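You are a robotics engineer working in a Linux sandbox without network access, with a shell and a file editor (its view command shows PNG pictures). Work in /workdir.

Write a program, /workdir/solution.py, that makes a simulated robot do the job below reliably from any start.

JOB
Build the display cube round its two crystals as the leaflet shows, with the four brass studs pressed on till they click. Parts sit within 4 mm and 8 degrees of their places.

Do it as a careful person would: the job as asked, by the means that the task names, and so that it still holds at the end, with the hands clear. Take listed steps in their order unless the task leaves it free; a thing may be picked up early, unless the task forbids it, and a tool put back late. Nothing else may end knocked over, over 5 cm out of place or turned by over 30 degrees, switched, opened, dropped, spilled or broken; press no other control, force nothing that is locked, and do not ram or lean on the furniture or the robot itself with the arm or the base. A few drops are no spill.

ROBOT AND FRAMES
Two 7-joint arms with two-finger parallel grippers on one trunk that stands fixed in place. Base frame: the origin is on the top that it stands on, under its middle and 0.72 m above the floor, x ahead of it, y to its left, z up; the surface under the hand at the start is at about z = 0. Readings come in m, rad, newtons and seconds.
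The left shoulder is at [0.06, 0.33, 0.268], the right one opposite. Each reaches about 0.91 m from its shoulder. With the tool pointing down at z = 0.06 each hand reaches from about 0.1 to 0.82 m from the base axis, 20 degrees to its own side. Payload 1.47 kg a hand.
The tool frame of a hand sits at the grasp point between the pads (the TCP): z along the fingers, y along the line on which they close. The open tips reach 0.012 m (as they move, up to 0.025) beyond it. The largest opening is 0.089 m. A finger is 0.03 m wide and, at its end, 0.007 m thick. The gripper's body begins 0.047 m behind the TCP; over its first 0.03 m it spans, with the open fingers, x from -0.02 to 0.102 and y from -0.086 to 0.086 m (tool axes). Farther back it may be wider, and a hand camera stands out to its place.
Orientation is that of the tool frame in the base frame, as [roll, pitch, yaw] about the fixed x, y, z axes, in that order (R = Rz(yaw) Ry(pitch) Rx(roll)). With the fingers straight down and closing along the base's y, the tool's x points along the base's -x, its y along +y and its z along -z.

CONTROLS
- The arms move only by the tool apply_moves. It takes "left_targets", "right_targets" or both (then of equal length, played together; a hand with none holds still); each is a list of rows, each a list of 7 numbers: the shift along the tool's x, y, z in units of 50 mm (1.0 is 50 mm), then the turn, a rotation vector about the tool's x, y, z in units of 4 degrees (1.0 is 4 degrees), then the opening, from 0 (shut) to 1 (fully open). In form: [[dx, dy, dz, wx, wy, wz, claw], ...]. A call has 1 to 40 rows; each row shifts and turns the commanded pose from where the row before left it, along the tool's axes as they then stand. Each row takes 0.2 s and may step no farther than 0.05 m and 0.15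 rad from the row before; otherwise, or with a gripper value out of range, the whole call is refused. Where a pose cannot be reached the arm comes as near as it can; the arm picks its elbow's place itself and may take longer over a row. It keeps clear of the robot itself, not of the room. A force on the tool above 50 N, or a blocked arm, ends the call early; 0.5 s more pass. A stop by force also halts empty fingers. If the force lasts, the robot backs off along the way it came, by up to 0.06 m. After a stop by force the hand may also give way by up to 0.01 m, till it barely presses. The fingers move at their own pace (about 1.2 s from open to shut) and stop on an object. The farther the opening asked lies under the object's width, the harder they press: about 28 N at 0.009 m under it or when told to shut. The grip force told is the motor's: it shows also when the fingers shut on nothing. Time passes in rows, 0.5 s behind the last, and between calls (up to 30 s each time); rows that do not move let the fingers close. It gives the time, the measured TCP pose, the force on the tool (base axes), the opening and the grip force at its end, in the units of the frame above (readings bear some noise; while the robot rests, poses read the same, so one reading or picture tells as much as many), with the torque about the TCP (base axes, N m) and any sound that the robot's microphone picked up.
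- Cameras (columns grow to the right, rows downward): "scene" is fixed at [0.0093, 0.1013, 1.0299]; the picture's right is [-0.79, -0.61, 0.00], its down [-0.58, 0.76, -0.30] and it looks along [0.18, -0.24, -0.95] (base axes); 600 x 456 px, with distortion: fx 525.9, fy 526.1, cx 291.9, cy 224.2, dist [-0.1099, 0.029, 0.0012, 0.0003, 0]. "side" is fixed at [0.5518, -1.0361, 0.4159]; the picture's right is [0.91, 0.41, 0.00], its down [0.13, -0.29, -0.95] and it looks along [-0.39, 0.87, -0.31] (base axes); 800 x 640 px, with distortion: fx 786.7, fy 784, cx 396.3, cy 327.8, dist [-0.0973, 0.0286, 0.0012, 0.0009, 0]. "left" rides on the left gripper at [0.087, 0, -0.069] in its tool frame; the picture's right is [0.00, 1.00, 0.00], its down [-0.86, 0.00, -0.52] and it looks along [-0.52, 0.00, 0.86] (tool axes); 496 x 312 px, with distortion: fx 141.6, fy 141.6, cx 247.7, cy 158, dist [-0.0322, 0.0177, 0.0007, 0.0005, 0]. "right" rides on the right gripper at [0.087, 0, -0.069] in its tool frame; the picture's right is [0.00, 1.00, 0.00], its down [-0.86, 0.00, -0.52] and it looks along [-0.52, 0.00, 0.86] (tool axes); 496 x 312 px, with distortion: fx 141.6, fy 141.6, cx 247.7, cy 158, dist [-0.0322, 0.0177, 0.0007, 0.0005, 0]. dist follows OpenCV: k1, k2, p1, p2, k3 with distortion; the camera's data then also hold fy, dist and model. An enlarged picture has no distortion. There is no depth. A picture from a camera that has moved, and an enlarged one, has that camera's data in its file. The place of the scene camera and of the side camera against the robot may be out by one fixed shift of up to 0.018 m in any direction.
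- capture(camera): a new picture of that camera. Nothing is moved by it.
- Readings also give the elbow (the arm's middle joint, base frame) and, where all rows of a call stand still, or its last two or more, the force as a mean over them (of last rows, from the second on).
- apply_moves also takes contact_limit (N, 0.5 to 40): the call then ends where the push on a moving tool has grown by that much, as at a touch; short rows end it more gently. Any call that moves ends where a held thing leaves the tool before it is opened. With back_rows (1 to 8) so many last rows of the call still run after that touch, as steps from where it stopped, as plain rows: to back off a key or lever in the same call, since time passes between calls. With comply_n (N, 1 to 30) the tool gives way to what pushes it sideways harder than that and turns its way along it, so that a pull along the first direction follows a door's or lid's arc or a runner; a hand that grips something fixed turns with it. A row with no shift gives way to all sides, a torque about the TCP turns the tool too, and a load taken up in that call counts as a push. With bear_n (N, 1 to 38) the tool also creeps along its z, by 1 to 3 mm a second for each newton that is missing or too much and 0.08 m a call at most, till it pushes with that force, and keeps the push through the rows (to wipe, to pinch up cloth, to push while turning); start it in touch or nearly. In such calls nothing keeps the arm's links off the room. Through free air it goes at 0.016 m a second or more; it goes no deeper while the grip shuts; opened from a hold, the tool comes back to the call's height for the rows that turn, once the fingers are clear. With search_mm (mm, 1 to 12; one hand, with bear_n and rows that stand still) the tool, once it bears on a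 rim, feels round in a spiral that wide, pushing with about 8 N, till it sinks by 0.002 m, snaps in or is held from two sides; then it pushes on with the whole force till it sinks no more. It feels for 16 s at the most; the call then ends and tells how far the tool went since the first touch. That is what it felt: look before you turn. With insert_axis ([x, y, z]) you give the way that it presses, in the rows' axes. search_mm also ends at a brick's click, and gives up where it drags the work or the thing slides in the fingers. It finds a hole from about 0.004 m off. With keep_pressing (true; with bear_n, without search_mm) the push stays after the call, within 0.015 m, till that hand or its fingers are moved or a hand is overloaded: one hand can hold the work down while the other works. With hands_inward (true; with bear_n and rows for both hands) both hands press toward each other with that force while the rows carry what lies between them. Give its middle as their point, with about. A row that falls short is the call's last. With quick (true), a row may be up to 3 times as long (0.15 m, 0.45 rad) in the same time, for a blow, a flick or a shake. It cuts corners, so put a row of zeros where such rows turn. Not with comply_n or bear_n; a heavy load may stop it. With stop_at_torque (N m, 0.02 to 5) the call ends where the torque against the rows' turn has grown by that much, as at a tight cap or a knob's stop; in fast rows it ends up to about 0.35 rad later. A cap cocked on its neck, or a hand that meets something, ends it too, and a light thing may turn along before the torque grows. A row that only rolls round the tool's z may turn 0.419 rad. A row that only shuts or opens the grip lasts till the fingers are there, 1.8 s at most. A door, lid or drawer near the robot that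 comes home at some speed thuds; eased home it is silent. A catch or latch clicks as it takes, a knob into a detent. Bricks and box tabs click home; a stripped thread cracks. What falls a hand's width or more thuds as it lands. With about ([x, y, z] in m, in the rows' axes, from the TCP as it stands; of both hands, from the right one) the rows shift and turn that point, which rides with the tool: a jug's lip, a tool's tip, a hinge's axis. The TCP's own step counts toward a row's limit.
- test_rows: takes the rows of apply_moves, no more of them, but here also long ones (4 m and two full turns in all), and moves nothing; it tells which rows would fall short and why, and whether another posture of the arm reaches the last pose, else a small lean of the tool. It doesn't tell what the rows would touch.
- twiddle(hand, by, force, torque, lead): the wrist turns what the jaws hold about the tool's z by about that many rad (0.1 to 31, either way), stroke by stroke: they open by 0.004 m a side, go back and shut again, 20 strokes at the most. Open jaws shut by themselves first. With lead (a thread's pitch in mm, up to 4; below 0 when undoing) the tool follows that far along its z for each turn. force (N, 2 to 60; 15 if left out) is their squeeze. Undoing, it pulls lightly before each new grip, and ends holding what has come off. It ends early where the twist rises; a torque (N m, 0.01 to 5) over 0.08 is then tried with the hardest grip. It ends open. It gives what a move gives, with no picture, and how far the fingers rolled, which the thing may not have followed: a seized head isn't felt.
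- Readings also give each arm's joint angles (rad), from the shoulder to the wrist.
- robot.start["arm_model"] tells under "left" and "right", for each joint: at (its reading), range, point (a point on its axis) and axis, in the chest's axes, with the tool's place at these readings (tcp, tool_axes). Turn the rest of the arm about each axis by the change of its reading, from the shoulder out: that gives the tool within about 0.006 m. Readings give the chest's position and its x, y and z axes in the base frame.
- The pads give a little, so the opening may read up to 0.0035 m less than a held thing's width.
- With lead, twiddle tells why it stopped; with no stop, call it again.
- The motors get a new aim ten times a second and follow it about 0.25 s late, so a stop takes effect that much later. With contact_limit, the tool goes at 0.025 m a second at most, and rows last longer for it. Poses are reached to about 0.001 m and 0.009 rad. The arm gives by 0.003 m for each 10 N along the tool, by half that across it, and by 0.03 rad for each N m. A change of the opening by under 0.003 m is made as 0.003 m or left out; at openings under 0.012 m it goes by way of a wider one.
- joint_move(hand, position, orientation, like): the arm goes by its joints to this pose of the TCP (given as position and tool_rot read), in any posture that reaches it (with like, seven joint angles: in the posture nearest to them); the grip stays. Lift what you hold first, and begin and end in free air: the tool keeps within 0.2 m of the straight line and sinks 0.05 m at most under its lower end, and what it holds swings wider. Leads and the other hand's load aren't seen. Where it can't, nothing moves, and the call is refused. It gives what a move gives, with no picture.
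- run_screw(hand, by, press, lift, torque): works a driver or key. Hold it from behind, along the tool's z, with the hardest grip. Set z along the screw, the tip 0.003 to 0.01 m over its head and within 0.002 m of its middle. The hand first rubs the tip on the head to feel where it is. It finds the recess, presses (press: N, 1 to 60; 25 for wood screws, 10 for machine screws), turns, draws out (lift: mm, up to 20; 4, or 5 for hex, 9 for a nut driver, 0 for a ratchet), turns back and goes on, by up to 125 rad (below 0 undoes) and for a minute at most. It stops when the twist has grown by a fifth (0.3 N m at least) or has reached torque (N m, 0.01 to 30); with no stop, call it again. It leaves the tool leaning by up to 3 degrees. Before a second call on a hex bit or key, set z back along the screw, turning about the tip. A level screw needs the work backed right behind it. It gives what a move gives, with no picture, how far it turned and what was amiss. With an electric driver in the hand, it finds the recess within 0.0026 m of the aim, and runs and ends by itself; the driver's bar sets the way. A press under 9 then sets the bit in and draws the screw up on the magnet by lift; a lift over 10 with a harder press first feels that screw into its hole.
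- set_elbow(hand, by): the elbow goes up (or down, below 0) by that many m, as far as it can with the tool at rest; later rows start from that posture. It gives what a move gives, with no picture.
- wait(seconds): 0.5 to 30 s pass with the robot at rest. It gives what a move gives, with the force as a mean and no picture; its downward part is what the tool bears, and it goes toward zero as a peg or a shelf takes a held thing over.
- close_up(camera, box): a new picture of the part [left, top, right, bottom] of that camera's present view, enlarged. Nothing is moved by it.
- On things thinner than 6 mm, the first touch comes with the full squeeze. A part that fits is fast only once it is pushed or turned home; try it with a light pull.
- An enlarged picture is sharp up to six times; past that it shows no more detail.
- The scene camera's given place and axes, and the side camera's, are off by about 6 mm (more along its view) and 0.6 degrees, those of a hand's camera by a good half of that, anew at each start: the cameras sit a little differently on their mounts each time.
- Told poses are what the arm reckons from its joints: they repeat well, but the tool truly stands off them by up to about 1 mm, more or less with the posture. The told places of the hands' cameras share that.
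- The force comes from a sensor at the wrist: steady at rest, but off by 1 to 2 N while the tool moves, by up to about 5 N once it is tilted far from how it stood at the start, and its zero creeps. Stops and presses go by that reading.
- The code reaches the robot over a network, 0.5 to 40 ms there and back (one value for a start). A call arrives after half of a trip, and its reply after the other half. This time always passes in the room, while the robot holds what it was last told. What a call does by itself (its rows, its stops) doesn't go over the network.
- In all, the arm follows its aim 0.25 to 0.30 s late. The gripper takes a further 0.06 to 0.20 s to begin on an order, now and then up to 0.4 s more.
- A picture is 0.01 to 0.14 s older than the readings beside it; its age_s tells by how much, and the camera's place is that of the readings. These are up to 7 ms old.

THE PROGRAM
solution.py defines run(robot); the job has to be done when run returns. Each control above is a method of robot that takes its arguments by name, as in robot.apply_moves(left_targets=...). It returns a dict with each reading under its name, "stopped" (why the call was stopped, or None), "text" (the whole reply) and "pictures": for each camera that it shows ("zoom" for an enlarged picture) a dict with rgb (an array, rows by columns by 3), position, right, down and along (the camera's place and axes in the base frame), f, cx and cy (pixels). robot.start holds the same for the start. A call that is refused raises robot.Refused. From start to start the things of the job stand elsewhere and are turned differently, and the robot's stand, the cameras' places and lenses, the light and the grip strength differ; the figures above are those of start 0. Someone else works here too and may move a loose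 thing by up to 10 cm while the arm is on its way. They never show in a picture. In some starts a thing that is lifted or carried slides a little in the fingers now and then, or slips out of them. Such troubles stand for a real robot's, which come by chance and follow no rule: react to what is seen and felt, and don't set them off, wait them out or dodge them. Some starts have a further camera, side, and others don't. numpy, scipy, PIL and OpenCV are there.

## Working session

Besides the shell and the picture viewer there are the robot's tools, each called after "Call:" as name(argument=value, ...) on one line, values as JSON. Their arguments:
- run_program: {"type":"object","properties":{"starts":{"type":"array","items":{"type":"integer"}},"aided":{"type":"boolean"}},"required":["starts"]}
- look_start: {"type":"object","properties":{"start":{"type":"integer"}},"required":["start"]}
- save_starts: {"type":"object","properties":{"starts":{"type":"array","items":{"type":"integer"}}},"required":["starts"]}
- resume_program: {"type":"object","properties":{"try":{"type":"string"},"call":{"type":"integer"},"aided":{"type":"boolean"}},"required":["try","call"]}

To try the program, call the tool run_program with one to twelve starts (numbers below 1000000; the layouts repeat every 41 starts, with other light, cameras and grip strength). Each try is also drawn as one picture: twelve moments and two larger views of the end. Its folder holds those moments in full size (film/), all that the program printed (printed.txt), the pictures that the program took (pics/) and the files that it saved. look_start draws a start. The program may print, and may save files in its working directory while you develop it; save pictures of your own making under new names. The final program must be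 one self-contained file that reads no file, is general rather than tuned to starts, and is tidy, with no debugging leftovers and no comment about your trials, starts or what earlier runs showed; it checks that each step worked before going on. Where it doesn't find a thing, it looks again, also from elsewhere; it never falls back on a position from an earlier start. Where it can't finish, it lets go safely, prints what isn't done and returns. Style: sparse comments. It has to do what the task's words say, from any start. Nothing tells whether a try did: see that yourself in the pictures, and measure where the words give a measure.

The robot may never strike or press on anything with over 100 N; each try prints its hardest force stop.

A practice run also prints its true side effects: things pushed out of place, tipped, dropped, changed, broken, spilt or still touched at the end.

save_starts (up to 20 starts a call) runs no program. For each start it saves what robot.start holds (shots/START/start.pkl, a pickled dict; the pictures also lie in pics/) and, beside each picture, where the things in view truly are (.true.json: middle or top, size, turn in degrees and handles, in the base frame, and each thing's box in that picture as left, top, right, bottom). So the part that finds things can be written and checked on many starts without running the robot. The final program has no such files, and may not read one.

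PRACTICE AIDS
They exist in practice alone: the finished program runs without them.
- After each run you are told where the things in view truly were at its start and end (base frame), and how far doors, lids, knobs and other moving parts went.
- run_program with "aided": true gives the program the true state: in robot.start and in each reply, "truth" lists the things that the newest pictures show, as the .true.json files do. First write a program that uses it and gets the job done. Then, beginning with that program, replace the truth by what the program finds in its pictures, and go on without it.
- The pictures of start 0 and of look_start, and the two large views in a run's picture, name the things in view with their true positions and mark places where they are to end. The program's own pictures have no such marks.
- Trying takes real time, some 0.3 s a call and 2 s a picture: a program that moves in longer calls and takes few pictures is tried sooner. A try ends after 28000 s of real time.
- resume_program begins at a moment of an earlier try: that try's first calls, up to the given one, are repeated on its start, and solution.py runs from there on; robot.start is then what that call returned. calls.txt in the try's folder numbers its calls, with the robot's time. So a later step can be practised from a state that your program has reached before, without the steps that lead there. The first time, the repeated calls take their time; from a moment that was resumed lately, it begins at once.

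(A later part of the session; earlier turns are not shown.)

Call:
run_program(starts=[171,172,173,174,175,176,177,178,179,180,181,182])

```text
start 171: the program ran to its end; ended at 785 s after 558 calls; force stops 0; side effects: none; picture: runs/048_start171/film.png
truly, at the start (base frame, m): cube plinth middle [0.312, 0.1, 0.02], turned -90.0 degrees; tall crystal middle [0.147, 0.071, 0.035], turned -155.0 degrees; squat crystal middle [0.423, 0.169, 0.022], turned 66.0 degrees; mirror pane middle [0.376, 0.339, 0.066], turned -112.0 degrees; side pane middle [0.251, 0.431, 0.065], turned -112.0 degrees; side pane middle [0.222, 0.357, 0.065], turned -112.0 degrees; chrome clip middle [0.177, -0.148, 0.015], turned 85.0 degrees; chrome clip middle [0.441, 0.068, 0.015], turned -131.0 degrees; chrome clip middle [0.184, -0.081, 0.015], turned 68.0 degrees; chrome clip middle [0.281, -0.245, 0.015], turned -179.0 degrees; top pane middle [0.414, -0.159, 0.014], turned -91.0 degrees; brass stud middle [0.311, -0.037, 0.008], turned -76.0 degrees; brass stud middle [0.11, -0.03, 0.008], turned 8.0 degrees; brass stud middle [0.16, -0.271, 0.008], turned 144.0 degrees; brass stud middle [0.254, -0.198, 0.008], turned 40.0 degrees; display cube leaflet middle [0.596, 0.1, 0.133], turned -90.0 degrees
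truly, at the end (base frame, m): cube plinth middle [0.312, 0.1, 0.02], turned -90.0 degrees; tall crystal middle [0.304, 0.132, 0.053], turned 115.0 degrees; squat crystal middle [0.304, 0.069, 0.04], turned 156.0 degrees; mirror pane middle [0.368, 0.101, 0.074], turned -90.0 degrees; side pane middle [0.312, 0.022, 0.073], turned 90.0 degrees; side pane middle [0.312, 0.178, 0.073], turned -90.0 degrees; chrome clip middle [0.344, 0.022, 0.133], turned 90.0 degrees; chrome clip middle [0.281, 0.178, 0.133], turned -90.0 degrees; chrome clip middle [0.344, 0.178, 0.133], turned 90.0 degrees; chrome clip middle [0.281, 0.022, 0.133], turned -90.0 degrees; top pane middle [0.312, 0.1, 0.148], turned -90.0 degrees; brass stud middle [0.344, 0.178, 0.147], turned -45.0 degrees; brass stud middle [0.344, 0.022, 0.147], turned 35.0 degrees; brass stud middle [0.281, 0.022, 0.147], turned 173.0 degrees; brass stud middle [0.281, 0.178, 0.147], turned 71.0 degrees; short branch middle [0.232, -0.668, 0.037], turned 90.0 degrees
the cube is built

start 172: the program ran to its end; ended at 993 s after 712 calls; force stops 0; side effects: none; picture: runs/048_start172/film.png
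truly, at the start (base frame, m): cube plinth middle [0.284, -0.089, 0.02], turned 178.0 degrees; tall crystal middle [0.443, -0.042, 0.035], turned -73.0 degrees; squat crystal middle [0.168, 0.076, 0.022], turned -18.0 degrees; mirror pane middle [0.446, 0.113, 0.066], turned -90.0 degrees; side pane middle [0.297, 0.154, 0.065], turned -90.0 degrees; side pane middle [0.296, 0.074, 0.065], turned -90.0 degrees; chrome clip middle [0.395, -0.193, 0.015], turned -146.0 degrees; chrome clip middle [0.113, -0.13, 0.015], turned 93.0 degrees; chrome clip middle [0.212, -0.231, 0.015], turned -127.0 degrees; chrome clip middle [0.26, -0.197, 0.015], turned 116.0 degrees; top pane middle [0.386, -0.365, 0.014], turned -89.0 degrees; brass stud middle [0.113, -0.448, 0.008], turned -137.0 degrees; brass stud middle [0.209, -0.319, 0.008], turned 87.0 degrees; brass stud middle [0.195, -0.52, 0.008], turned 64.0 degrees; brass stud middle [0.295, -0.349, 0.008], turned -139.0 degrees; display cube leaflet middle [0.596, -0.1, 0.133], turned -90.0 degrees
truly, at the end (base frame, m): cube plinth middle [0.284, -0.089, 0.02], turned 178.0 degrees; tall crystal middle [0.314, -0.082, 0.053], turned -46.0 degrees; squat crystal middle [0.252, -0.079, 0.04], turned 9.0 degrees; mirror pane middle [0.282, -0.145, 0.074], turned 178.0 degrees; side pane middle [0.206, -0.086, 0.073], turned -2.0 degrees; side pane middle [0.362, -0.092, 0.073], turned 178.0 degrees; chrome clip middle [0.363, -0.06, 0.133], turned 178.0 degrees; chrome clip middle [0.207, -0.054, 0.133], turned -2.0 degrees; chrome clip middle [0.361, -0.123, 0.133], turned 178.0 degrees; chrome clip middle [0.204, -0.117, 0.133], turned -3.0 degrees; top pane middle [0.284, -0.088, 0.148], turned -2.0 degrees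; brass stud middle [0.207, -0.054, 0.147], turned -49.0 degrees; brass stud middle [0.204, -0.117, 0.147], turned 113.0 degrees; brass stud middle [0.361, -0.123, 0.147], turned 178.0 degrees; brass stud middle [0.363, -0.06, 0.147], turned 158.0 degrees
the cube is built

start 173: the program ran to its end; ended at 721 s after 520 calls; force stops 0; side effects: none; picture: runs/048_start173/film.png
truly, at the start (base frame, m): cube plinth middle [0.238, 0.017, 0.02], turned -95.0 degrees; tall crystal middle [0.308, -0.18, 0.035], turned -137.0 degrees; squat crystal middle [0.44, -0.045, 0.022], turned -58.0 degrees; mirror pane middle [0.364, 0.263, 0.066], turned -102.0 degrees; side pane middle [0.225, 0.332, 0.065], turned -102.0 degrees; side pane middle [0.209, 0.254, 0.065], turned -102.0 degrees; chrome clip middle [0.355, -0.063, 0.015], turned 43.0 degrees; chrome clip middle [0.432, -0.218, 0.015], turned -113.0 degrees; chrome clip middle [0.189, -0.116, 0.015], turned 51.0 degrees; chrome clip middle [0.345, -0.106, 0.015], turned 134.0 degrees; top pane middle [0.312, -0.339, 0.014], turned -68.0 degrees; brass stud middle [0.428, -0.113, 0.008], turned -49.0 degrees; brass stud middle [0.199, -0.376, 0.008], turned -76.0 degrees; brass stud middle [0.353, 0.025, 0.008], turned -156.0 degrees; brass stud middle [0.452, 0.014, 0.008], turned 49.0 degrees; display cube leaflet middle [0.587, -0.013, 0.133], turned -89.0 degrees
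truly, at the end (base frame, m): cube plinth middle [0.238, 0.017, 0.02], turned -95.0 degrees; tall crystal middle [0.232, 0.049, 0.053], turned -171.0 degrees; squat crystal middle [0.226, -0.013, 0.04], turned -2.0 degrees; mirror pane middle [0.294, 0.013, 0.074], turned -95.0 degrees; side pane middle [0.231, -0.06, 0.073], turned -95.0 degrees; side pane middle [0.245, 0.095, 0.073], turned -95.0 degrees; chrome clip middle [0.213, 0.098, 0.133], turned 85.0 degrees; chrome clip middle [0.199, -0.057, 0.133], turned -95.0 degrees; chrome clip middle [0.263, -0.063, 0.133], turned -95.0 degrees; chrome clip middle [0.277, 0.092, 0.133], turned 85.0 degrees; top pane middle [0.237, 0.017, 0.148], turned -95.0 degrees; brass stud middle [0.199, -0.057, 0.147], turned -54.0 degrees; brass stud middle [0.263, -0.063, 0.147], turned -115.0 degrees; brass stud middle [0.213, 0.098, 0.147], turned -161.0 degrees; brass stud middle [0.277, 0.092, 0.147], turned 45.0 degrees; short branch middle [0.232, -0.768, 0.037], turned 90.0 degrees
the cube is built

start 174: the program ran to its end; ended at 818 s after 580 calls; force stops 0; side effects: none; picture: runs/048_start174/film.png
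truly, at the start (base frame, m): cube plinth middle [0.273, 0.014, 0.02], turned 77.0 degrees; tall crystal middle [0.446, -0.041, 0.035], turned 29.0 degrees; squat crystal middle [0.426, 0.082, 0.022], turned -151.0 degrees; mirror pane middle [0.409, 0.249, 0.066], turned -102.0 degrees; side pane middle [0.27, 0.319, 0.065], turned -102.0 degrees; side pane middle [0.254, 0.241, 0.065], turned -102.0 degrees; chrome clip middle [0.148, 0.119, 0.015], turned 36.0 degrees; chrome clip middle [0.15, -0.078, 0.015], turned 29.0 degrees; chrome clip middle [0.168, -0.416, 0.015], turned 108.0 degrees; chrome clip middle [0.418, -0.138, 0.015], turned -31.0 degrees; top pane middle [0.32, -0.229, 0.014], turned -89.0 degrees; brass stud middle [0.068, -0.035, 0.008], turned -122.0 degrees; brass stud middle [0.154, -0.127, 0.008], turned -126.0 degrees; brass stud middle [0.106, -0.227, 0.008], turned -112.0 degrees; brass stud middle [0.397, -0.356, 0.008], turned -64.0 degrees; display cube leaflet middle [0.596, 0.0, 0.133], turned -90.0 degrees
truly, at the end (base frame, m): cube plinth middle [0.273, 0.014, 0.02], turned 77.0 degrees; tall crystal middle [0.274, -0.019, 0.053], turned 166.0 degrees; squat crystal middle [0.287, 0.042, 0.04], turned 137.0 degrees; mirror pane middle [0.219, 0.026, 0.074], turned -103.0 degrees; side pane middle [0.29, 0.09, 0.073], turned 77.0 degrees; side pane middle [0.256, -0.063, 0.073], turned -103.0 degrees; chrome clip middle [0.226, -0.055, 0.133], turned 77.0 degrees; chrome clip middle [0.322, 0.083, 0.133], turned 78.0 degrees; chrome clip middle [0.259, 0.097, 0.133], turned -103.0 degrees; chrome clip middle [0.288, -0.069, 0.133], turned 77.0 degrees; top pane middle [0.274, 0.013, 0.148], turned -103.0 degrees;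 brass stud middle [0.259, 0.097, 0.147], turned 175.0 degrees; brass stud middle [0.226, -0.055, 0.147], turned -111.0 degrees; brass stud middle [0.322, 0.083, 0.147], turned -65.0 degrees; brass stud middle [0.288, -0.069, 0.147], turned -17.0 degrees; short branch middle [0.232, -0.768, 0.037], turned 90.0 degrees
the cube is built

start 175: the program ran to its end; ended at 1034 s after 732 calls; force stops 0; side effects: none; picture: runs/048_start175/film.png
truly, at the start (base frame, m): cube plinth middle [0.316, 0.22, 0.02], turned -95.0 degrees; tall crystal middle [0.376, 0.062, 0.035], turned -18.0 degrees; squat crystal middle [0.536, 0.454, 0.022], turned -94.0 degrees; mirror pane middle [0.421, 0.496, 0.066], turned -92.0 degrees; side pane middle [0.273, 0.542, 0.065], turned -92.0 degrees; side pane middle [0.269, 0.462, 0.065], turned -92.0 degrees; chrome clip middle [0.074, 0.124, 0.015], turned -86.0 degrees; chrome clip middle [0.138, 0.202, 0.015], turned 155.0 degrees; chrome clip middle [0.46, 0.08, 0.015], turned -118.0 degrees; chrome clip middle [0.185, 0.06, 0.015], turned 94.0 degrees; top pane middle [0.376, -0.08, 0.014], turned -79.0 degrees; brass stud middle [0.151, 0.144, 0.008], turned 69.0 degrees; brass stud middle [0.194, 0.253, 0.008], turned -132.0 degrees; brass stud middle [0.0, 0.097, 0.008], turned 178.0 degrees; brass stud middle [0.061, -0.08, 0.008], turned -100.0 degrees; pane holder middle [0.321, 0.5, 0.014], turned -92.0 degrees
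truly, at the end (base frame, m): cube plinth middle [0.316, 0.22, 0.02], turned -95.0 degrees; tall crystal middle [0.31, 0.251, 0.053], turned 158.0 degrees; squat crystal middle [0.304, 0.19, 0.04], turned 107.0 degrees; mirror pane middle [0.372, 0.215, 0.074], turned -95.0 degrees; side pane middle [0.309, 0.142, 0.073], turned 85.0 degrees; side pane middle [0.323, 0.298, 0.073], turned -95.0 degrees; chrome clip middle [0.341, 0.138, 0.133], turned -95.0 degrees; chrome clip middle [0.278, 0.144, 0.133], turned -96.0 degrees; chrome clip middle [0.354, 0.295, 0.133], turned -95.0 degrees; chrome clip middle [0.291, 0.301, 0.133], turned 84.0 degrees; top pane middle [0.316, 0.22, 0.148], turned -95.0 degrees; brass stud middle [0.291, 0.301, 0.147], turned 63.0 degrees; brass stud middle [0.278, 0.144, 0.147], turned 11.0 degrees; brass stud middle [0.354, 0.295, 0.147], turned 22.0 degrees; brass stud middle [0.341, 0.138, 0.147], turned -74.0 degrees; short branch middle [0.232, -0.652, 0.037], turned -90.0 degrees
the cube is built

start 176: the program ran to its end; ended at 1905 s after 1191 calls; force stops 0; side effects: none; picture: runs/048_start176/film.png
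truly, at the start (base frame, m): cube plinth middle [0.285, 0.01, 0.02], turned 91.0 degrees; tall crystal middle [0.212, -0.357, 0.035], turned 63.0 degrees; squat crystal middle [0.16, -0.051, 0.022], turned 53.0 degrees; mirror pane middle [0.356, 0.331, 0.066], turned -90.0 degrees; side pane middle [0.205, 0.37, 0.065], turned -90.0 degrees; side pane middle [0.206, 0.29, 0.065], turned -90.0 degrees; chrome clip middle [0.386, 0.016, 0.015], turned 158.0 degrees; chrome clip middle [0.102, -0.244, 0.015], turned 82.0 degrees; chrome clip middle [0.066, -0.107, 0.015], turned 173.0 degrees; chrome clip middle [0.118, 0.096, 0.015], turned -51.0 degrees; top pane middle [0.288, -0.212, 0.014], turned -169.0 degrees; brass stud middle [0.13, 0.042, 0.008], turned 93.0 degrees; brass stud middle [0.194, 0.179, 0.008], turned -90.0 degrees; brass stud middle [0.173, 0.105, 0.008], turned -127.0 degrees; brass stud middle [0.403, -0.025, 0.008], turned -1.0 degrees; display cube leaflet middle [0.529, -0.011, 0.133], turned -88.0 degrees
truly, at the end (base frame, m): cube plinth middle [0.285, 0.01, 0.02], turned 91.0 degrees; tall crystal middle [0.294, -0.021, 0.053], turned 156.0 degrees; squat crystal middle [0.292, 0.041, 0.04], turned -74.0 degrees; mirror pane middle [0.23, 0.009, 0.074], turned 92.0 degrees; side pane middle [0.284, 0.088, 0.073], turned -89.0 degrees; side pane middle [0.288, -0.068, 0.073], turned -89.0 degrees; chrome clip middle [0.252, 0.087, 0.133], turned -88.0 degrees; chrome clip middle [0.316, 0.089, 0.133], turned -88.0 degrees; chrome clip middle [0.256, -0.069, 0.133], turned -89.0 degrees; chrome clip middle [0.32, -0.068, 0.133], turned -88.0 degrees; top pane middle [0.285, 0.009, 0.148], turned -88.0 degrees; brass stud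 middle [0.256, -0.069, 0.147], turned 79.0 degrees; brass stud middle [0.252, 0.087, 0.147], turned -86.0 degrees; brass stud middle [0.32, -0.068, 0.147], turned -155.0 degrees; brass stud middle [0.316, 0.089, 0.147], turned 33.0 degrees; short branch middle [0.182, -0.718, 0.037], turned 90.0 degrees
the cube is built

start 177: the program ran to its end; ended at 717 s after 490 calls; force stops 0; side effects: none; picture: runs/048_start177/film.png
truly, at the start (base frame, m): cube plinth middle [0.35, 0.112, 0.02], turned -138.0 degrees; tall crystal middle [0.526, 0.183, 0.035], turned -49.0 degrees; squat crystal middle [0.427, 0.027, 0.022], turned -172.0 degrees; mirror pane middle [0.545, 0.309, 0.066], turned -133.0 degrees; side pane middle [0.462, 0.441, 0.065], turned -133.0 degrees; side pane middle [0.408, 0.382, 0.065], turned -133.0 degrees; chrome clip middle [0.162, -0.08, 0.015], turned -95.0 degrees; chrome clip middle [0.206, -0.028, 0.015], turned 147.0 degrees; chrome clip middle [0.111, 0.11, 0.015], turned 175.0 degrees; chrome clip middle [0.179, 0.157, 0.015], turned -148.0 degrees; top pane middle [0.247, -0.132, 0.014], turned -136.0 degrees; brass stud middle [0.117, -0.062, 0.008], turned 65.0 degrees; brass stud middle [0.316, 0.241, 0.008], turned 4.0 degrees; brass stud middle [0.117, -0.173, 0.008], turned -56.0 degrees; brass stud middle [0.037, -0.085, 0.008], turned 12.0 degrees; pane holder middle [0.471, 0.377, 0.014], turned -133.0 degrees
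truly, at the end (base frame, m): cube plinth middle [0.35, 0.112, 0.02], turned -138.0 degrees; tall crystal middle [0.367, 0.139, 0.053], turned 24.0 degrees; squat crystal middle [0.322, 0.098, 0.04], turned 81.0 degrees; mirror pane middle [0.388, 0.07, 0.074], turned -138.0 degrees; side pane middle [0.292, 0.06, 0.073], turned 42.0 degrees; side pane middle [0.408, 0.165, 0.073], turned -138.0 degrees; chrome clip middle [0.313, 0.036, 0.133], turned -138.0 degrees; chrome clip middle [0.429, 0.141, 0.133], turned -138.0 degrees; chrome clip middle [0.271, 0.084, 0.133], turned -138.0 degrees; chrome clip middle [0.386, 0.188, 0.133], turned -138.0 degrees; top pane middle [0.349, 0.113, 0.148], turned -138.0 degrees; brass stud middle [0.429, 0.141, 0.147], turned 107.0 degrees; brass stud middle [0.386, 0.188, 0.147], turned -13.0 degrees; brass stud middle [0.313, 0.036, 0.147], turned -9.0 degrees; brass stud middle [0.271, 0.084, 0.147], turned 84.0 degrees
the cube is built

start 178: the program ran to its end; ended at 179 s after 117 calls; force stops 0; side effects: none; picture: runs/048_start178/film.png
truly, at the start (base frame, m): cube plinth middle [0.286, 0.078, 0.02], turned -89.0 degrees; tall crystal middle [0.369, -0.192, 0.035], turned 77.0 degrees; squat crystal middle [0.424, 0.147, 0.022], turned 124.0 degrees; mirror pane middle [0.391, 0.331, 0.066], turned -100.0 degrees; side pane middle [0.25, 0.396, 0.065], turned -100.0 degrees; side pane middle [0.237, 0.317, 0.065], turned -100.0 degrees; chrome clip middle [0.218, -0.291, 0.015], turned -65.0 degrees; chrome clip middle [0.195, -0.132, 0.015], turned 158.0 degrees; chrome clip middle [-0.005, -0.106, 0.015], turned 111.0 degrees; chrome clip middle [0.26, -0.212, 0.015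], turned 66.0 degrees; top pane middle [0.423, -0.347, 0.014], turned -176.0 degrees; brass stud middle [0.19, -0.063, 0.008], turned -116.0 degrees; brass stud middle [0.187, 0.04, 0.008], turned 129.0 degrees; brass stud middle [0.394, -0.007, 0.008], turned -56.0 degrees; brass stud middle [0.14, -0.106, 0.008], turned 127.0 degrees; display cube leaflet middle [0.59, 0.015, 0.133], turned -90.0 degrees
truly, at the end (base frame, m): cube plinth middle [0.286, 0.078, 0.02], turned -89.0 degrees; tall crystal middle [0.245, 0.135, 0.032], turned -87.0 degrees; squat crystal middle [0.424, 0.147, 0.022], turned 124.0 degrees; mirror pane middle [0.391, 0.331, 0.066], turned -100.0 degrees; side pane middle [0.25, 0.396, 0.065], turned -100.0 degrees; side pane middle [0.237, 0.317, 0.065], turned -100.0 degrees; chrome clip middle [0.218, -0.291, 0.015], turned -65.0 degrees; chrome clip middle [0.195, -0.132, 0.015], turned 158.0 degrees; chrome clip middle [-0.005, -0.106, 0.015], turned 111.0 degrees; chrome clip middle [0.26, -0.212, 0.015], turned 66.0 degrees; top pane middle [0.423, -0.347, 0.014], turned -176.0 degrees; brass stud middle [0.19, -0.063, 0.008], turned -116.0 degrees; brass stud middle [0.187, 0.04, 0.008], turned 129.0 degrees; brass stud middle [0.394, -0.007, 0.008], turned -56.0 degrees; brass stud middle [0.14, -0.106, 0.008], turned 127.0 degrees; short branch middle [0.232, -0.718, 0.037], turned 90.0 degrees
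stopped: no hand can take the tall crystal
not done: tall crystal, squat crystal, mirror, side pane, side pane, clip, clip, clip, clip, top pane, stud, stud, stud, stud

start 179: the program ran to its end; ended at 1107 s after 765 calls; force stops 0; side effects: none; picture: runs/048_start179/film.png
truly, at the start (base frame, m): cube plinth middle [0.308, 0.39, 0.02], turned -99.0 degrees; tall crystal middle [0.429, 0.311, 0.035], turned 86.0 degrees; squat crystal middle [0.436, 0.506, 0.022], turned -89.0 degrees; mirror pane middle [0.302, 0.63, 0.066], turned -95.0 degrees; side pane middle [0.155, 0.682, 0.065], turned -95.0 degrees; side pane middle [0.149, 0.602, 0.065], turned -95.0 degrees; chrome clip middle [0.198, 0.398, 0.015], turned 140.0 degrees; chrome clip middle [0.1, 0.226, 0.015], turned 135.0 degrees; chrome clip middle [0.124, 0.479, 0.015], turned -60.0 degrees; chrome clip middle [0.246, 0.049, 0.015], turned -83.0 degrees; top pane middle [0.396, 0.16, 0.014], turned -92.0 degrees; brass stud middle [0.144, 0.273, 0.008], turned 87.0 degrees; brass stud middle [0.234, 0.255, 0.008], turned -76.0 degrees; brass stud middle [0.286, 0.158, 0.008], turned -15.0 degrees; brass stud middle [0.269, 0.118, 0.008], turned 19.0 degrees; pane holder middle [0.202, 0.638, 0.014], turned -95.0 degrees
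truly, at the end (base frame, m): cube plinth middle [0.308, 0.39, 0.02], turned -99.0 degrees; tall crystal middle [0.305, 0.422, 0.053], turned -103.0 degrees; squat crystal middle [0.295, 0.362, 0.04], turned 143.0 degrees; mirror pane middle [0.363, 0.381, 0.074], turned -99.0 degrees; side pane middle [0.295, 0.313, 0.073], turned 81.0 degrees; side pane middle [0.32, 0.467, 0.073], turned -99.0 degrees; chrome clip middle [0.352, 0.461, 0.133], turned 81.0 degrees; chrome clip middle [0.326, 0.309, 0.133], turned 81.0 degrees; chrome clip middle [0.263, 0.319, 0.133], turned -99.0 degrees; chrome clip middle [0.289, 0.472, 0.133], turned -100.0 degrees; top pane middle [0.309, 0.39, 0.148], turned 81.0 degrees; brass stud middle [0.263, 0.319, 0.147], turned 128.0 degrees; brass stud middle [0.326, 0.309, 0.147], turned -106.0 degrees; brass stud middle [0.289, 0.472, 0.147], turned 64.0 degrees; brass stud middle [0.352, 0.461, 0.147], turned 69.0 degrees; pane holder middle [0.202, 0.638, 0.014], turned -95.0 degrees
the cube is built

start 180: the program ran to its end; ended at 862 s after 606 calls; force stops 0; side effects: none; picture: runs/048_start180/film.png
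truly, at the start (base frame, m): cube plinth middle [0.302, 0.052, 0.02], turned -89.0 degrees; tall crystal middle [0.312, 0.229, 0.035], turned -99.0 degrees; squat crystal middle [0.123, 0.117, 0.022], turned -157.0 degrees; mirror pane middle [0.412, 0.414, 0.066], turned -79.0 degrees; side pane middle [0.257, 0.423, 0.065], turned -79.0 degrees; side pane middle [0.273, 0.345, 0.065], turned -79.0 degrees; chrome clip middle [0.229, 0.231, 0.015], turned 179.0 degrees; chrome clip middle [0.423, -0.025, 0.015], turned -143.0 degrees; chrome clip middle [0.174, -0.1, 0.015], turned 159.0 degrees; chrome clip middle [0.239, -0.181, 0.015], turned -55.0 degrees; top pane middle [0.492, -0.199, 0.014], turned -6.0 degrees; brass stud middle [0.446, -0.071, 0.008], turned 75.0 degrees; brass stud middle [0.165, -0.246, 0.008], turned 39.0 degrees; brass stud middle [0.185, 0.113, 0.008], turned -35.0 degrees; brass stud middle [0.136, 0.018, 0.008], turned 71.0 degrees; display cube leaflet middle [0.596, 0.1, 0.133], turned -90.0 degrees
truly, at the end (base frame, m): cube plinth middle [0.302, 0.052, 0.02], turned -89.0 degrees; tall crystal middle [0.293, 0.082, 0.053], turned -129.0 degrees; squat crystal middle [0.294, 0.02, 0.04], turned 113.0 degrees; mirror pane middle [0.358, 0.053, 0.074], turned -89.0 degrees; side pane middle [0.304, -0.026, 0.073], turned 91.0 degrees; side pane middle [0.301, 0.13, 0.073], turned -89.0 degrees; chrome clip middle [0.269, 0.129, 0.133], turned 91.0 degrees; chrome clip middle [0.333, 0.13, 0.133], turned -89.0 degrees; chrome clip middle [0.272, -0.026, 0.133], turned -90.0 degrees; chrome clip middle [0.335, -0.025, 0.133], turned -90.0 degrees; top pane middle [0.302, 0.051, 0.148], turned -90.0 degrees; brass stud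 middle [0.335, -0.025, 0.147], turned 105.0 degrees; brass stud middle [0.272, -0.026, 0.147], turned 71.0 degrees; brass stud middle [0.269, 0.129, 0.147], turned -36.0 degrees; brass stud middle [0.333, 0.13, 0.147], turned 43.0 degrees; short branch middle [0.232, -0.668, 0.037], turned 90.0 degrees
the cube is built

start 181: the program ran to its end; ended at 884 s after 645 calls; force stops 0; side effects: none; picture: runs/048_start181/film.png
truly, at the start (base frame, m): cube plinth middle [0.312, 0.0, 0.02], turned -90.0 degrees; tall crystal middle [0.177, -0.018, 0.035], turned 166.0 degrees; squat crystal middle [0.429, -0.006, 0.022], turned -116.0 degrees; mirror pane middle [0.385, 0.236, 0.066], turned -87.0 degrees; side pane middle [0.233, 0.269, 0.065], turned -87.0 degrees; side pane middle [0.237, 0.189, 0.065], turned -87.0 degrees; chrome clip middle [0.306, -0.265, 0.015], turned -40.0 degrees; chrome clip middle [0.174, -0.105, 0.015], turned 33.0 degrees; chrome clip middle [0.319, -0.205, 0.015], turned 65.0 degrees; chrome clip middle [0.202, -0.262, 0.015], turned 130.0 degrees; top pane middle [0.492, -0.292, 0.014], turned 75.0 degrees; brass stud middle [0.16, 0.069, 0.008], turned 135.0 degrees; brass stud middle [0.126, -0.094, 0.008], turned -72.0 degrees; brass stud middle [0.088, -0.26, 0.008], turned 86.0 degrees; brass stud middle [0.339, -0.155, 0.008], turned -74.0 degrees; display cube leaflet middle [0.588, 0.045, 0.133], turned -91.0 degrees
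truly, at the end (base frame, m): cube plinth middle [0.312, 0.0, 0.02], turned -90.0 degrees; tall crystal middle [0.305, 0.031, 0.053], turned 135.0 degrees; squat crystal middle [0.304, -0.03, 0.04], turned 165.0 degrees; mirror pane middle [0.368, 0.0, 0.074], turned -90.0 degrees; side pane middle [0.312, -0.078, 0.073], turned 90.0 degrees; side pane middle [0.312, 0.079, 0.073], turned -90.0 degrees; chrome clip middle [0.345, -0.079, 0.133], turned -90.0 degrees; chrome clip middle [0.281, 0.079, 0.133], turned 90.0 degrees; chrome clip middle [0.344, 0.079, 0.133], turned 90.0 degrees; chrome clip middle [0.281, -0.079, 0.133], turned 90.0 degrees; top pane middle [0.313, 0.0, 0.148], turned 90.0 degrees; brass stud middle [0.281, 0.079, 0.147], turned 134.0 degrees; brass stud middle [0.281, -0.079, 0.147], turned -43.0 degrees; brass stud middle [0.345, -0.079, 0.147], turned -54.0 degrees; brass stud middle [0.344, 0.079, 0.147], turned -107.0 degrees; short branch middle [0.232, -0.768, 0.037], turned 90.0 degrees
the cube is built

start 182: the program ran to its end; ended at 952 s after 659 calls; force stops 0; side effects: none; picture: runs/048_start182/film.png
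truly, at the start (base frame, m): cube plinth middle [0.342, 0.414, 0.02], turned -91.0 degrees; tall crystal middle [0.211, 0.442, 0.035], turned -106.0 degrees; squat crystal middle [0.449, 0.419, 0.022], turned 101.0 degrees; mirror pane middle [0.314, 0.649, 0.066], turned -104.0 degrees; side pane middle [0.179, 0.725, 0.065], turned -104.0 degrees; side pane middle [0.159, 0.648, 0.065], turned -104.0 degrees; chrome clip middle [0.29, 0.28, 0.015], turned -179.0 degrees; chrome clip middle [0.036, 0.188, 0.015], turned -51.0 degrees; chrome clip middle [0.152, 0.009, 0.015], turned -45.0 degrees; chrome clip middle [0.39, 0.199, 0.015], turned -175.0 degrees; top pane middle [0.39, 0.035, 0.014], turned -78.0 degrees; brass stud middle [0.1, 0.445, 0.008], turned 63.0 degrees; brass stud middle [0.187, 0.311, 0.008], turned 79.0 degrees; brass stud middle [0.419, 0.264, 0.008], turned 94.0 degrees; brass stud middle [0.274, 0.201, 0.008], turned -41.0 degrees; pane holder middle [0.218, 0.674, 0.014], turned -104.0 degrees
truly, at the end (base frame, m): cube plinth middle [0.342, 0.414, 0.02], turned -91.0 degrees; tall crystal middle [0.335, 0.446, 0.053], turned -107.0 degrees; squat crystal middle [0.332, 0.384, 0.04], turned -17.0 degrees; mirror pane middle [0.397, 0.413, 0.074], turned -91.0 degrees; side pane middle [0.34, 0.337, 0.073], turned 89.0 degrees; side pane middle [0.344, 0.492, 0.073], turned -91.0 degrees; chrome clip middle [0.372, 0.336, 0.133], turned -91.0 degrees; chrome clip middle [0.308, 0.338, 0.133], turned -91.0 degrees; chrome clip middle [0.376, 0.492, 0.133], turned 89.0 degrees; chrome clip middle [0.312, 0.493, 0.133], turned -91.0 degrees; top pane middle [0.343, 0.415, 0.148], turned -92.0 degrees; brass stud middle [0.308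, 0.338, 0.147], turned -85.0 degrees; brass stud middle [0.372, 0.336, 0.147], turned -60.0 degrees; brass stud middle [0.312, 0.493, 0.147], turned 122.0 degrees; brass stud middle [0.376, 0.492, 0.147], turned 75.0 degrees; medium trunk piece middle [0.222, -0.805, 0.039], turned -90.0 degrees
the cube is built
```

View /workdir/runs/048_start178/film.png

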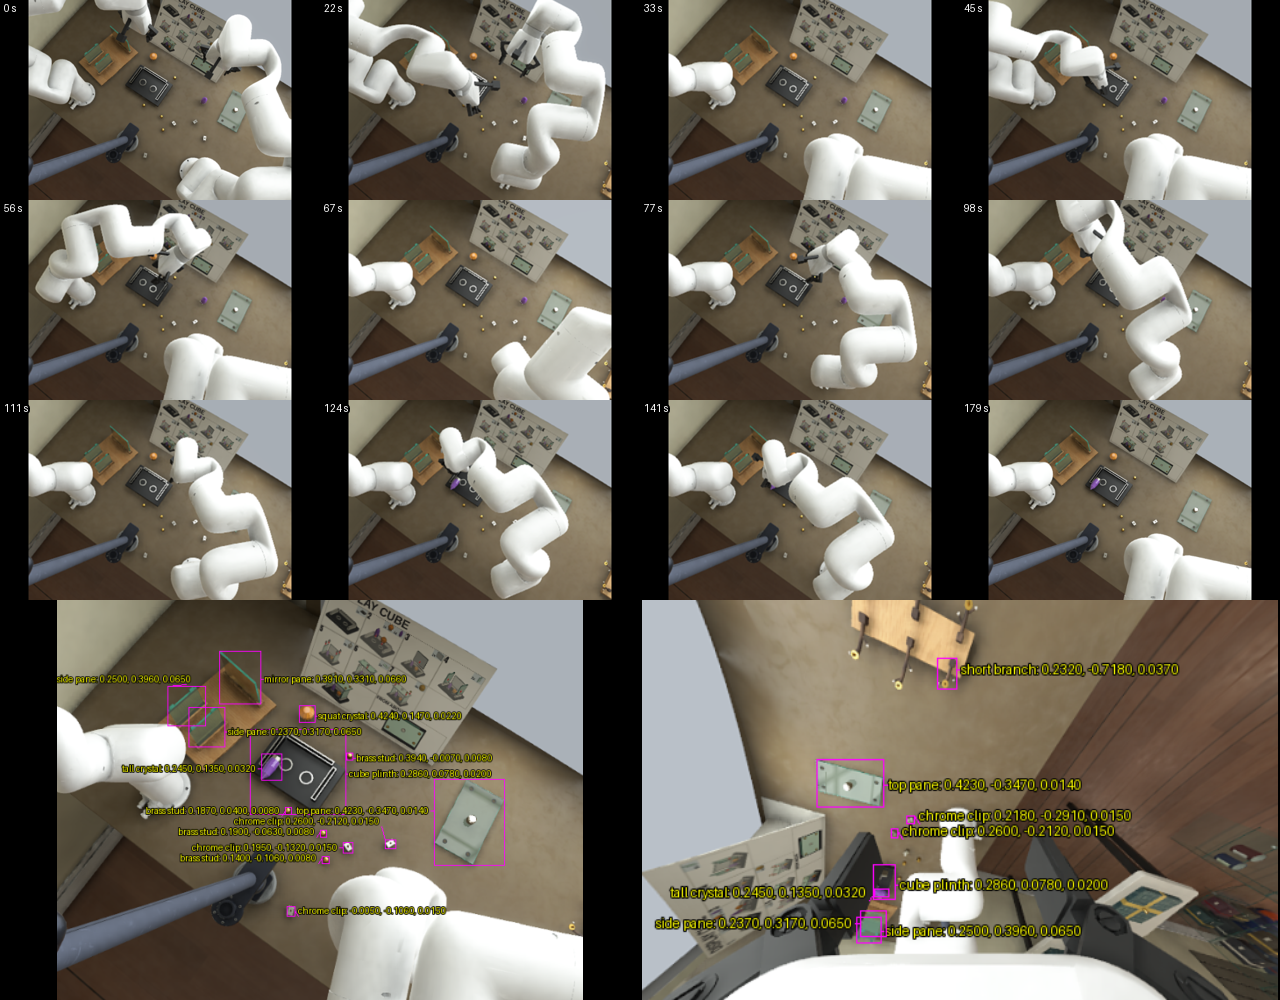

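```bash
cd /workdir && ls runs/048_start178 runs/048_start178/pics | head -150 | tr '\n' ' '; echo; cut -c1-220 runs/048_start178/calls.txt | tail -75
```

```text
runs/048_start178: calls.txt film film.png pics printed.txt solution.py  runs/048_start178/pics: 000_left.json 000_left.png 000_right.json 000_right.png 000_scene.json 000_scene.png 000_side.json 000_side.png 003_right.json 003_right.png 004_zoom.json 004_zoom.png 005_zoom.json 005_zoom.png 006_zoom.json 006_zoom.png 007_zoom.json 007_zoom.png 008_zoom.json 008_zoom.png 009_zoom.json 009_zoom.png 010_zoom.json 010_zoom.png 011_zoom.json 011_zoom.png 016_left.json 016_left.png 017_zoom.json 017_zoom.png 018_zoom.json 018_zoom.png 019_zoom.json 019_zoom.png 020_zoom.json 020_zoom.png 021_zoom.json 021_zoom.png 022_zoom.json 022_zoom.png 023_zoom.json 023_zoom.png 024_zoom.json 024_zoom.png 025_zoom.json 025_zoom.png 040_zoom.json 040_zoom.png 042_zoom.json 042_zoom.png 044_zoom.json 044_zoom.png 047_zoom.json 047_zoom.png 049_zoom.json 049_zoom.png 051_zoom.json 051_zoom.png 058_zoom.json 058_zoom.png 062_zoom.json 062_zoom.png 074_zoom.json 074_zoom.png 077_zoom.json 077_zoom.png 080_zoom.json 080_zoom.png 082_zoom.json 082_zoom.png 084_zoom.json 084_zoom.png 087_zoom.json 087_zoom.png 089_zoom.json 089_zoom.png 091_zoom.json 091_zoom.png 096_zoom.json 096_zoom.png 101_zoom.json 101_zoom.png 106_zoom.json 106_zoom.png 107_zoom.json 107_zoom.png 113_zoom.json 113_zoom.png 118_zoom.json 118_zoom.png 122_right.json 122_right.png 123_zoom.json 123_zoom.png 124_zoom.json 124_zoom.png 125_zoom.json 125_zoom.png 126_zoom.json 126_zoom.png 127_zoom.json 127_zoom.png 129_zoom.json 129_zoom.png 132_zoom.json 132_zoom.png 
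43 46.9 s close_up
44 48.5 s joint_move
45 48.5 s close_up
46 49.6 s joint_move
47 51.0 s joint_move
48 52.3 s joint_move
49 53.7 s joint_move
50 54.6 s joint_move
51 54.6 s close_up
52 56.3 s joint_move
53 57.8 s joint_move
54 57.8 s close_up
55 60.2 s joint_move
56 61.9 s joint_move
57 63.6 s joint_move
58 65.9 s joint_move
59 67.0 s joint_move
60 68.8 s joint_move
61 70.6 s joint_move
62 72.4 s joint_move
63 72.4 s close_up
64 74.6 s joint_move
65 75.9 s joint_move
66 75.9 s close_up
67 77.5 s joint_move
68 77.5 s close_up
69 79.8 s joint_move
70 79.8 s close_up
71 81.8 s joint_move
72 81.8 s close_up
73 84.2 s joint_move
74 84.2 s close_up
75 86.1 s joint_move
76 86.1 s close_up
77 88.0 s joint_move
78 88.0 s close_up
79 97.5 s apply_moves
80 99.1 s joint_move
81 100.6 s joint_move
82 100.6 s close_up
83 101.3 s apply_moves
84 105.2 s apply_moves
85 106.8 s apply_moves
86 106.8 s close_up
87 108.9 s apply_moves
88 110.8 s joint_move
89 112.1 s joint_move
90 112.1 s close_up
91 112.1 s close_up
92 115.0 s apply_moves
93 117.5 s apply_moves
94 120.1 s apply_moves
95 121.3 s joint_move
96 121.3 s close_up
97 124.0 s joint_move
98 126.4 s joint_move
99 128.8 s joint_move
100 128.8 s close_up
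101 131.9 s apply_moves
102 134.2 s joint_move
103 134.2 s capture
104 134.3 s close_up
105 134.3 s close_up
106 134.3 s close_up
107 134.4 s close_up
108 134.4 s close_up
109 137.8 s joint_move
110 137.8 s close_up
111 141.2 s joint_move
112 141.2 s close_up
113 172.3 s apply_moves
114 173.7 s joint_move
115 175.9 s joint_move
116 177.3 s joint_move
117 179.5 s joint_move
```

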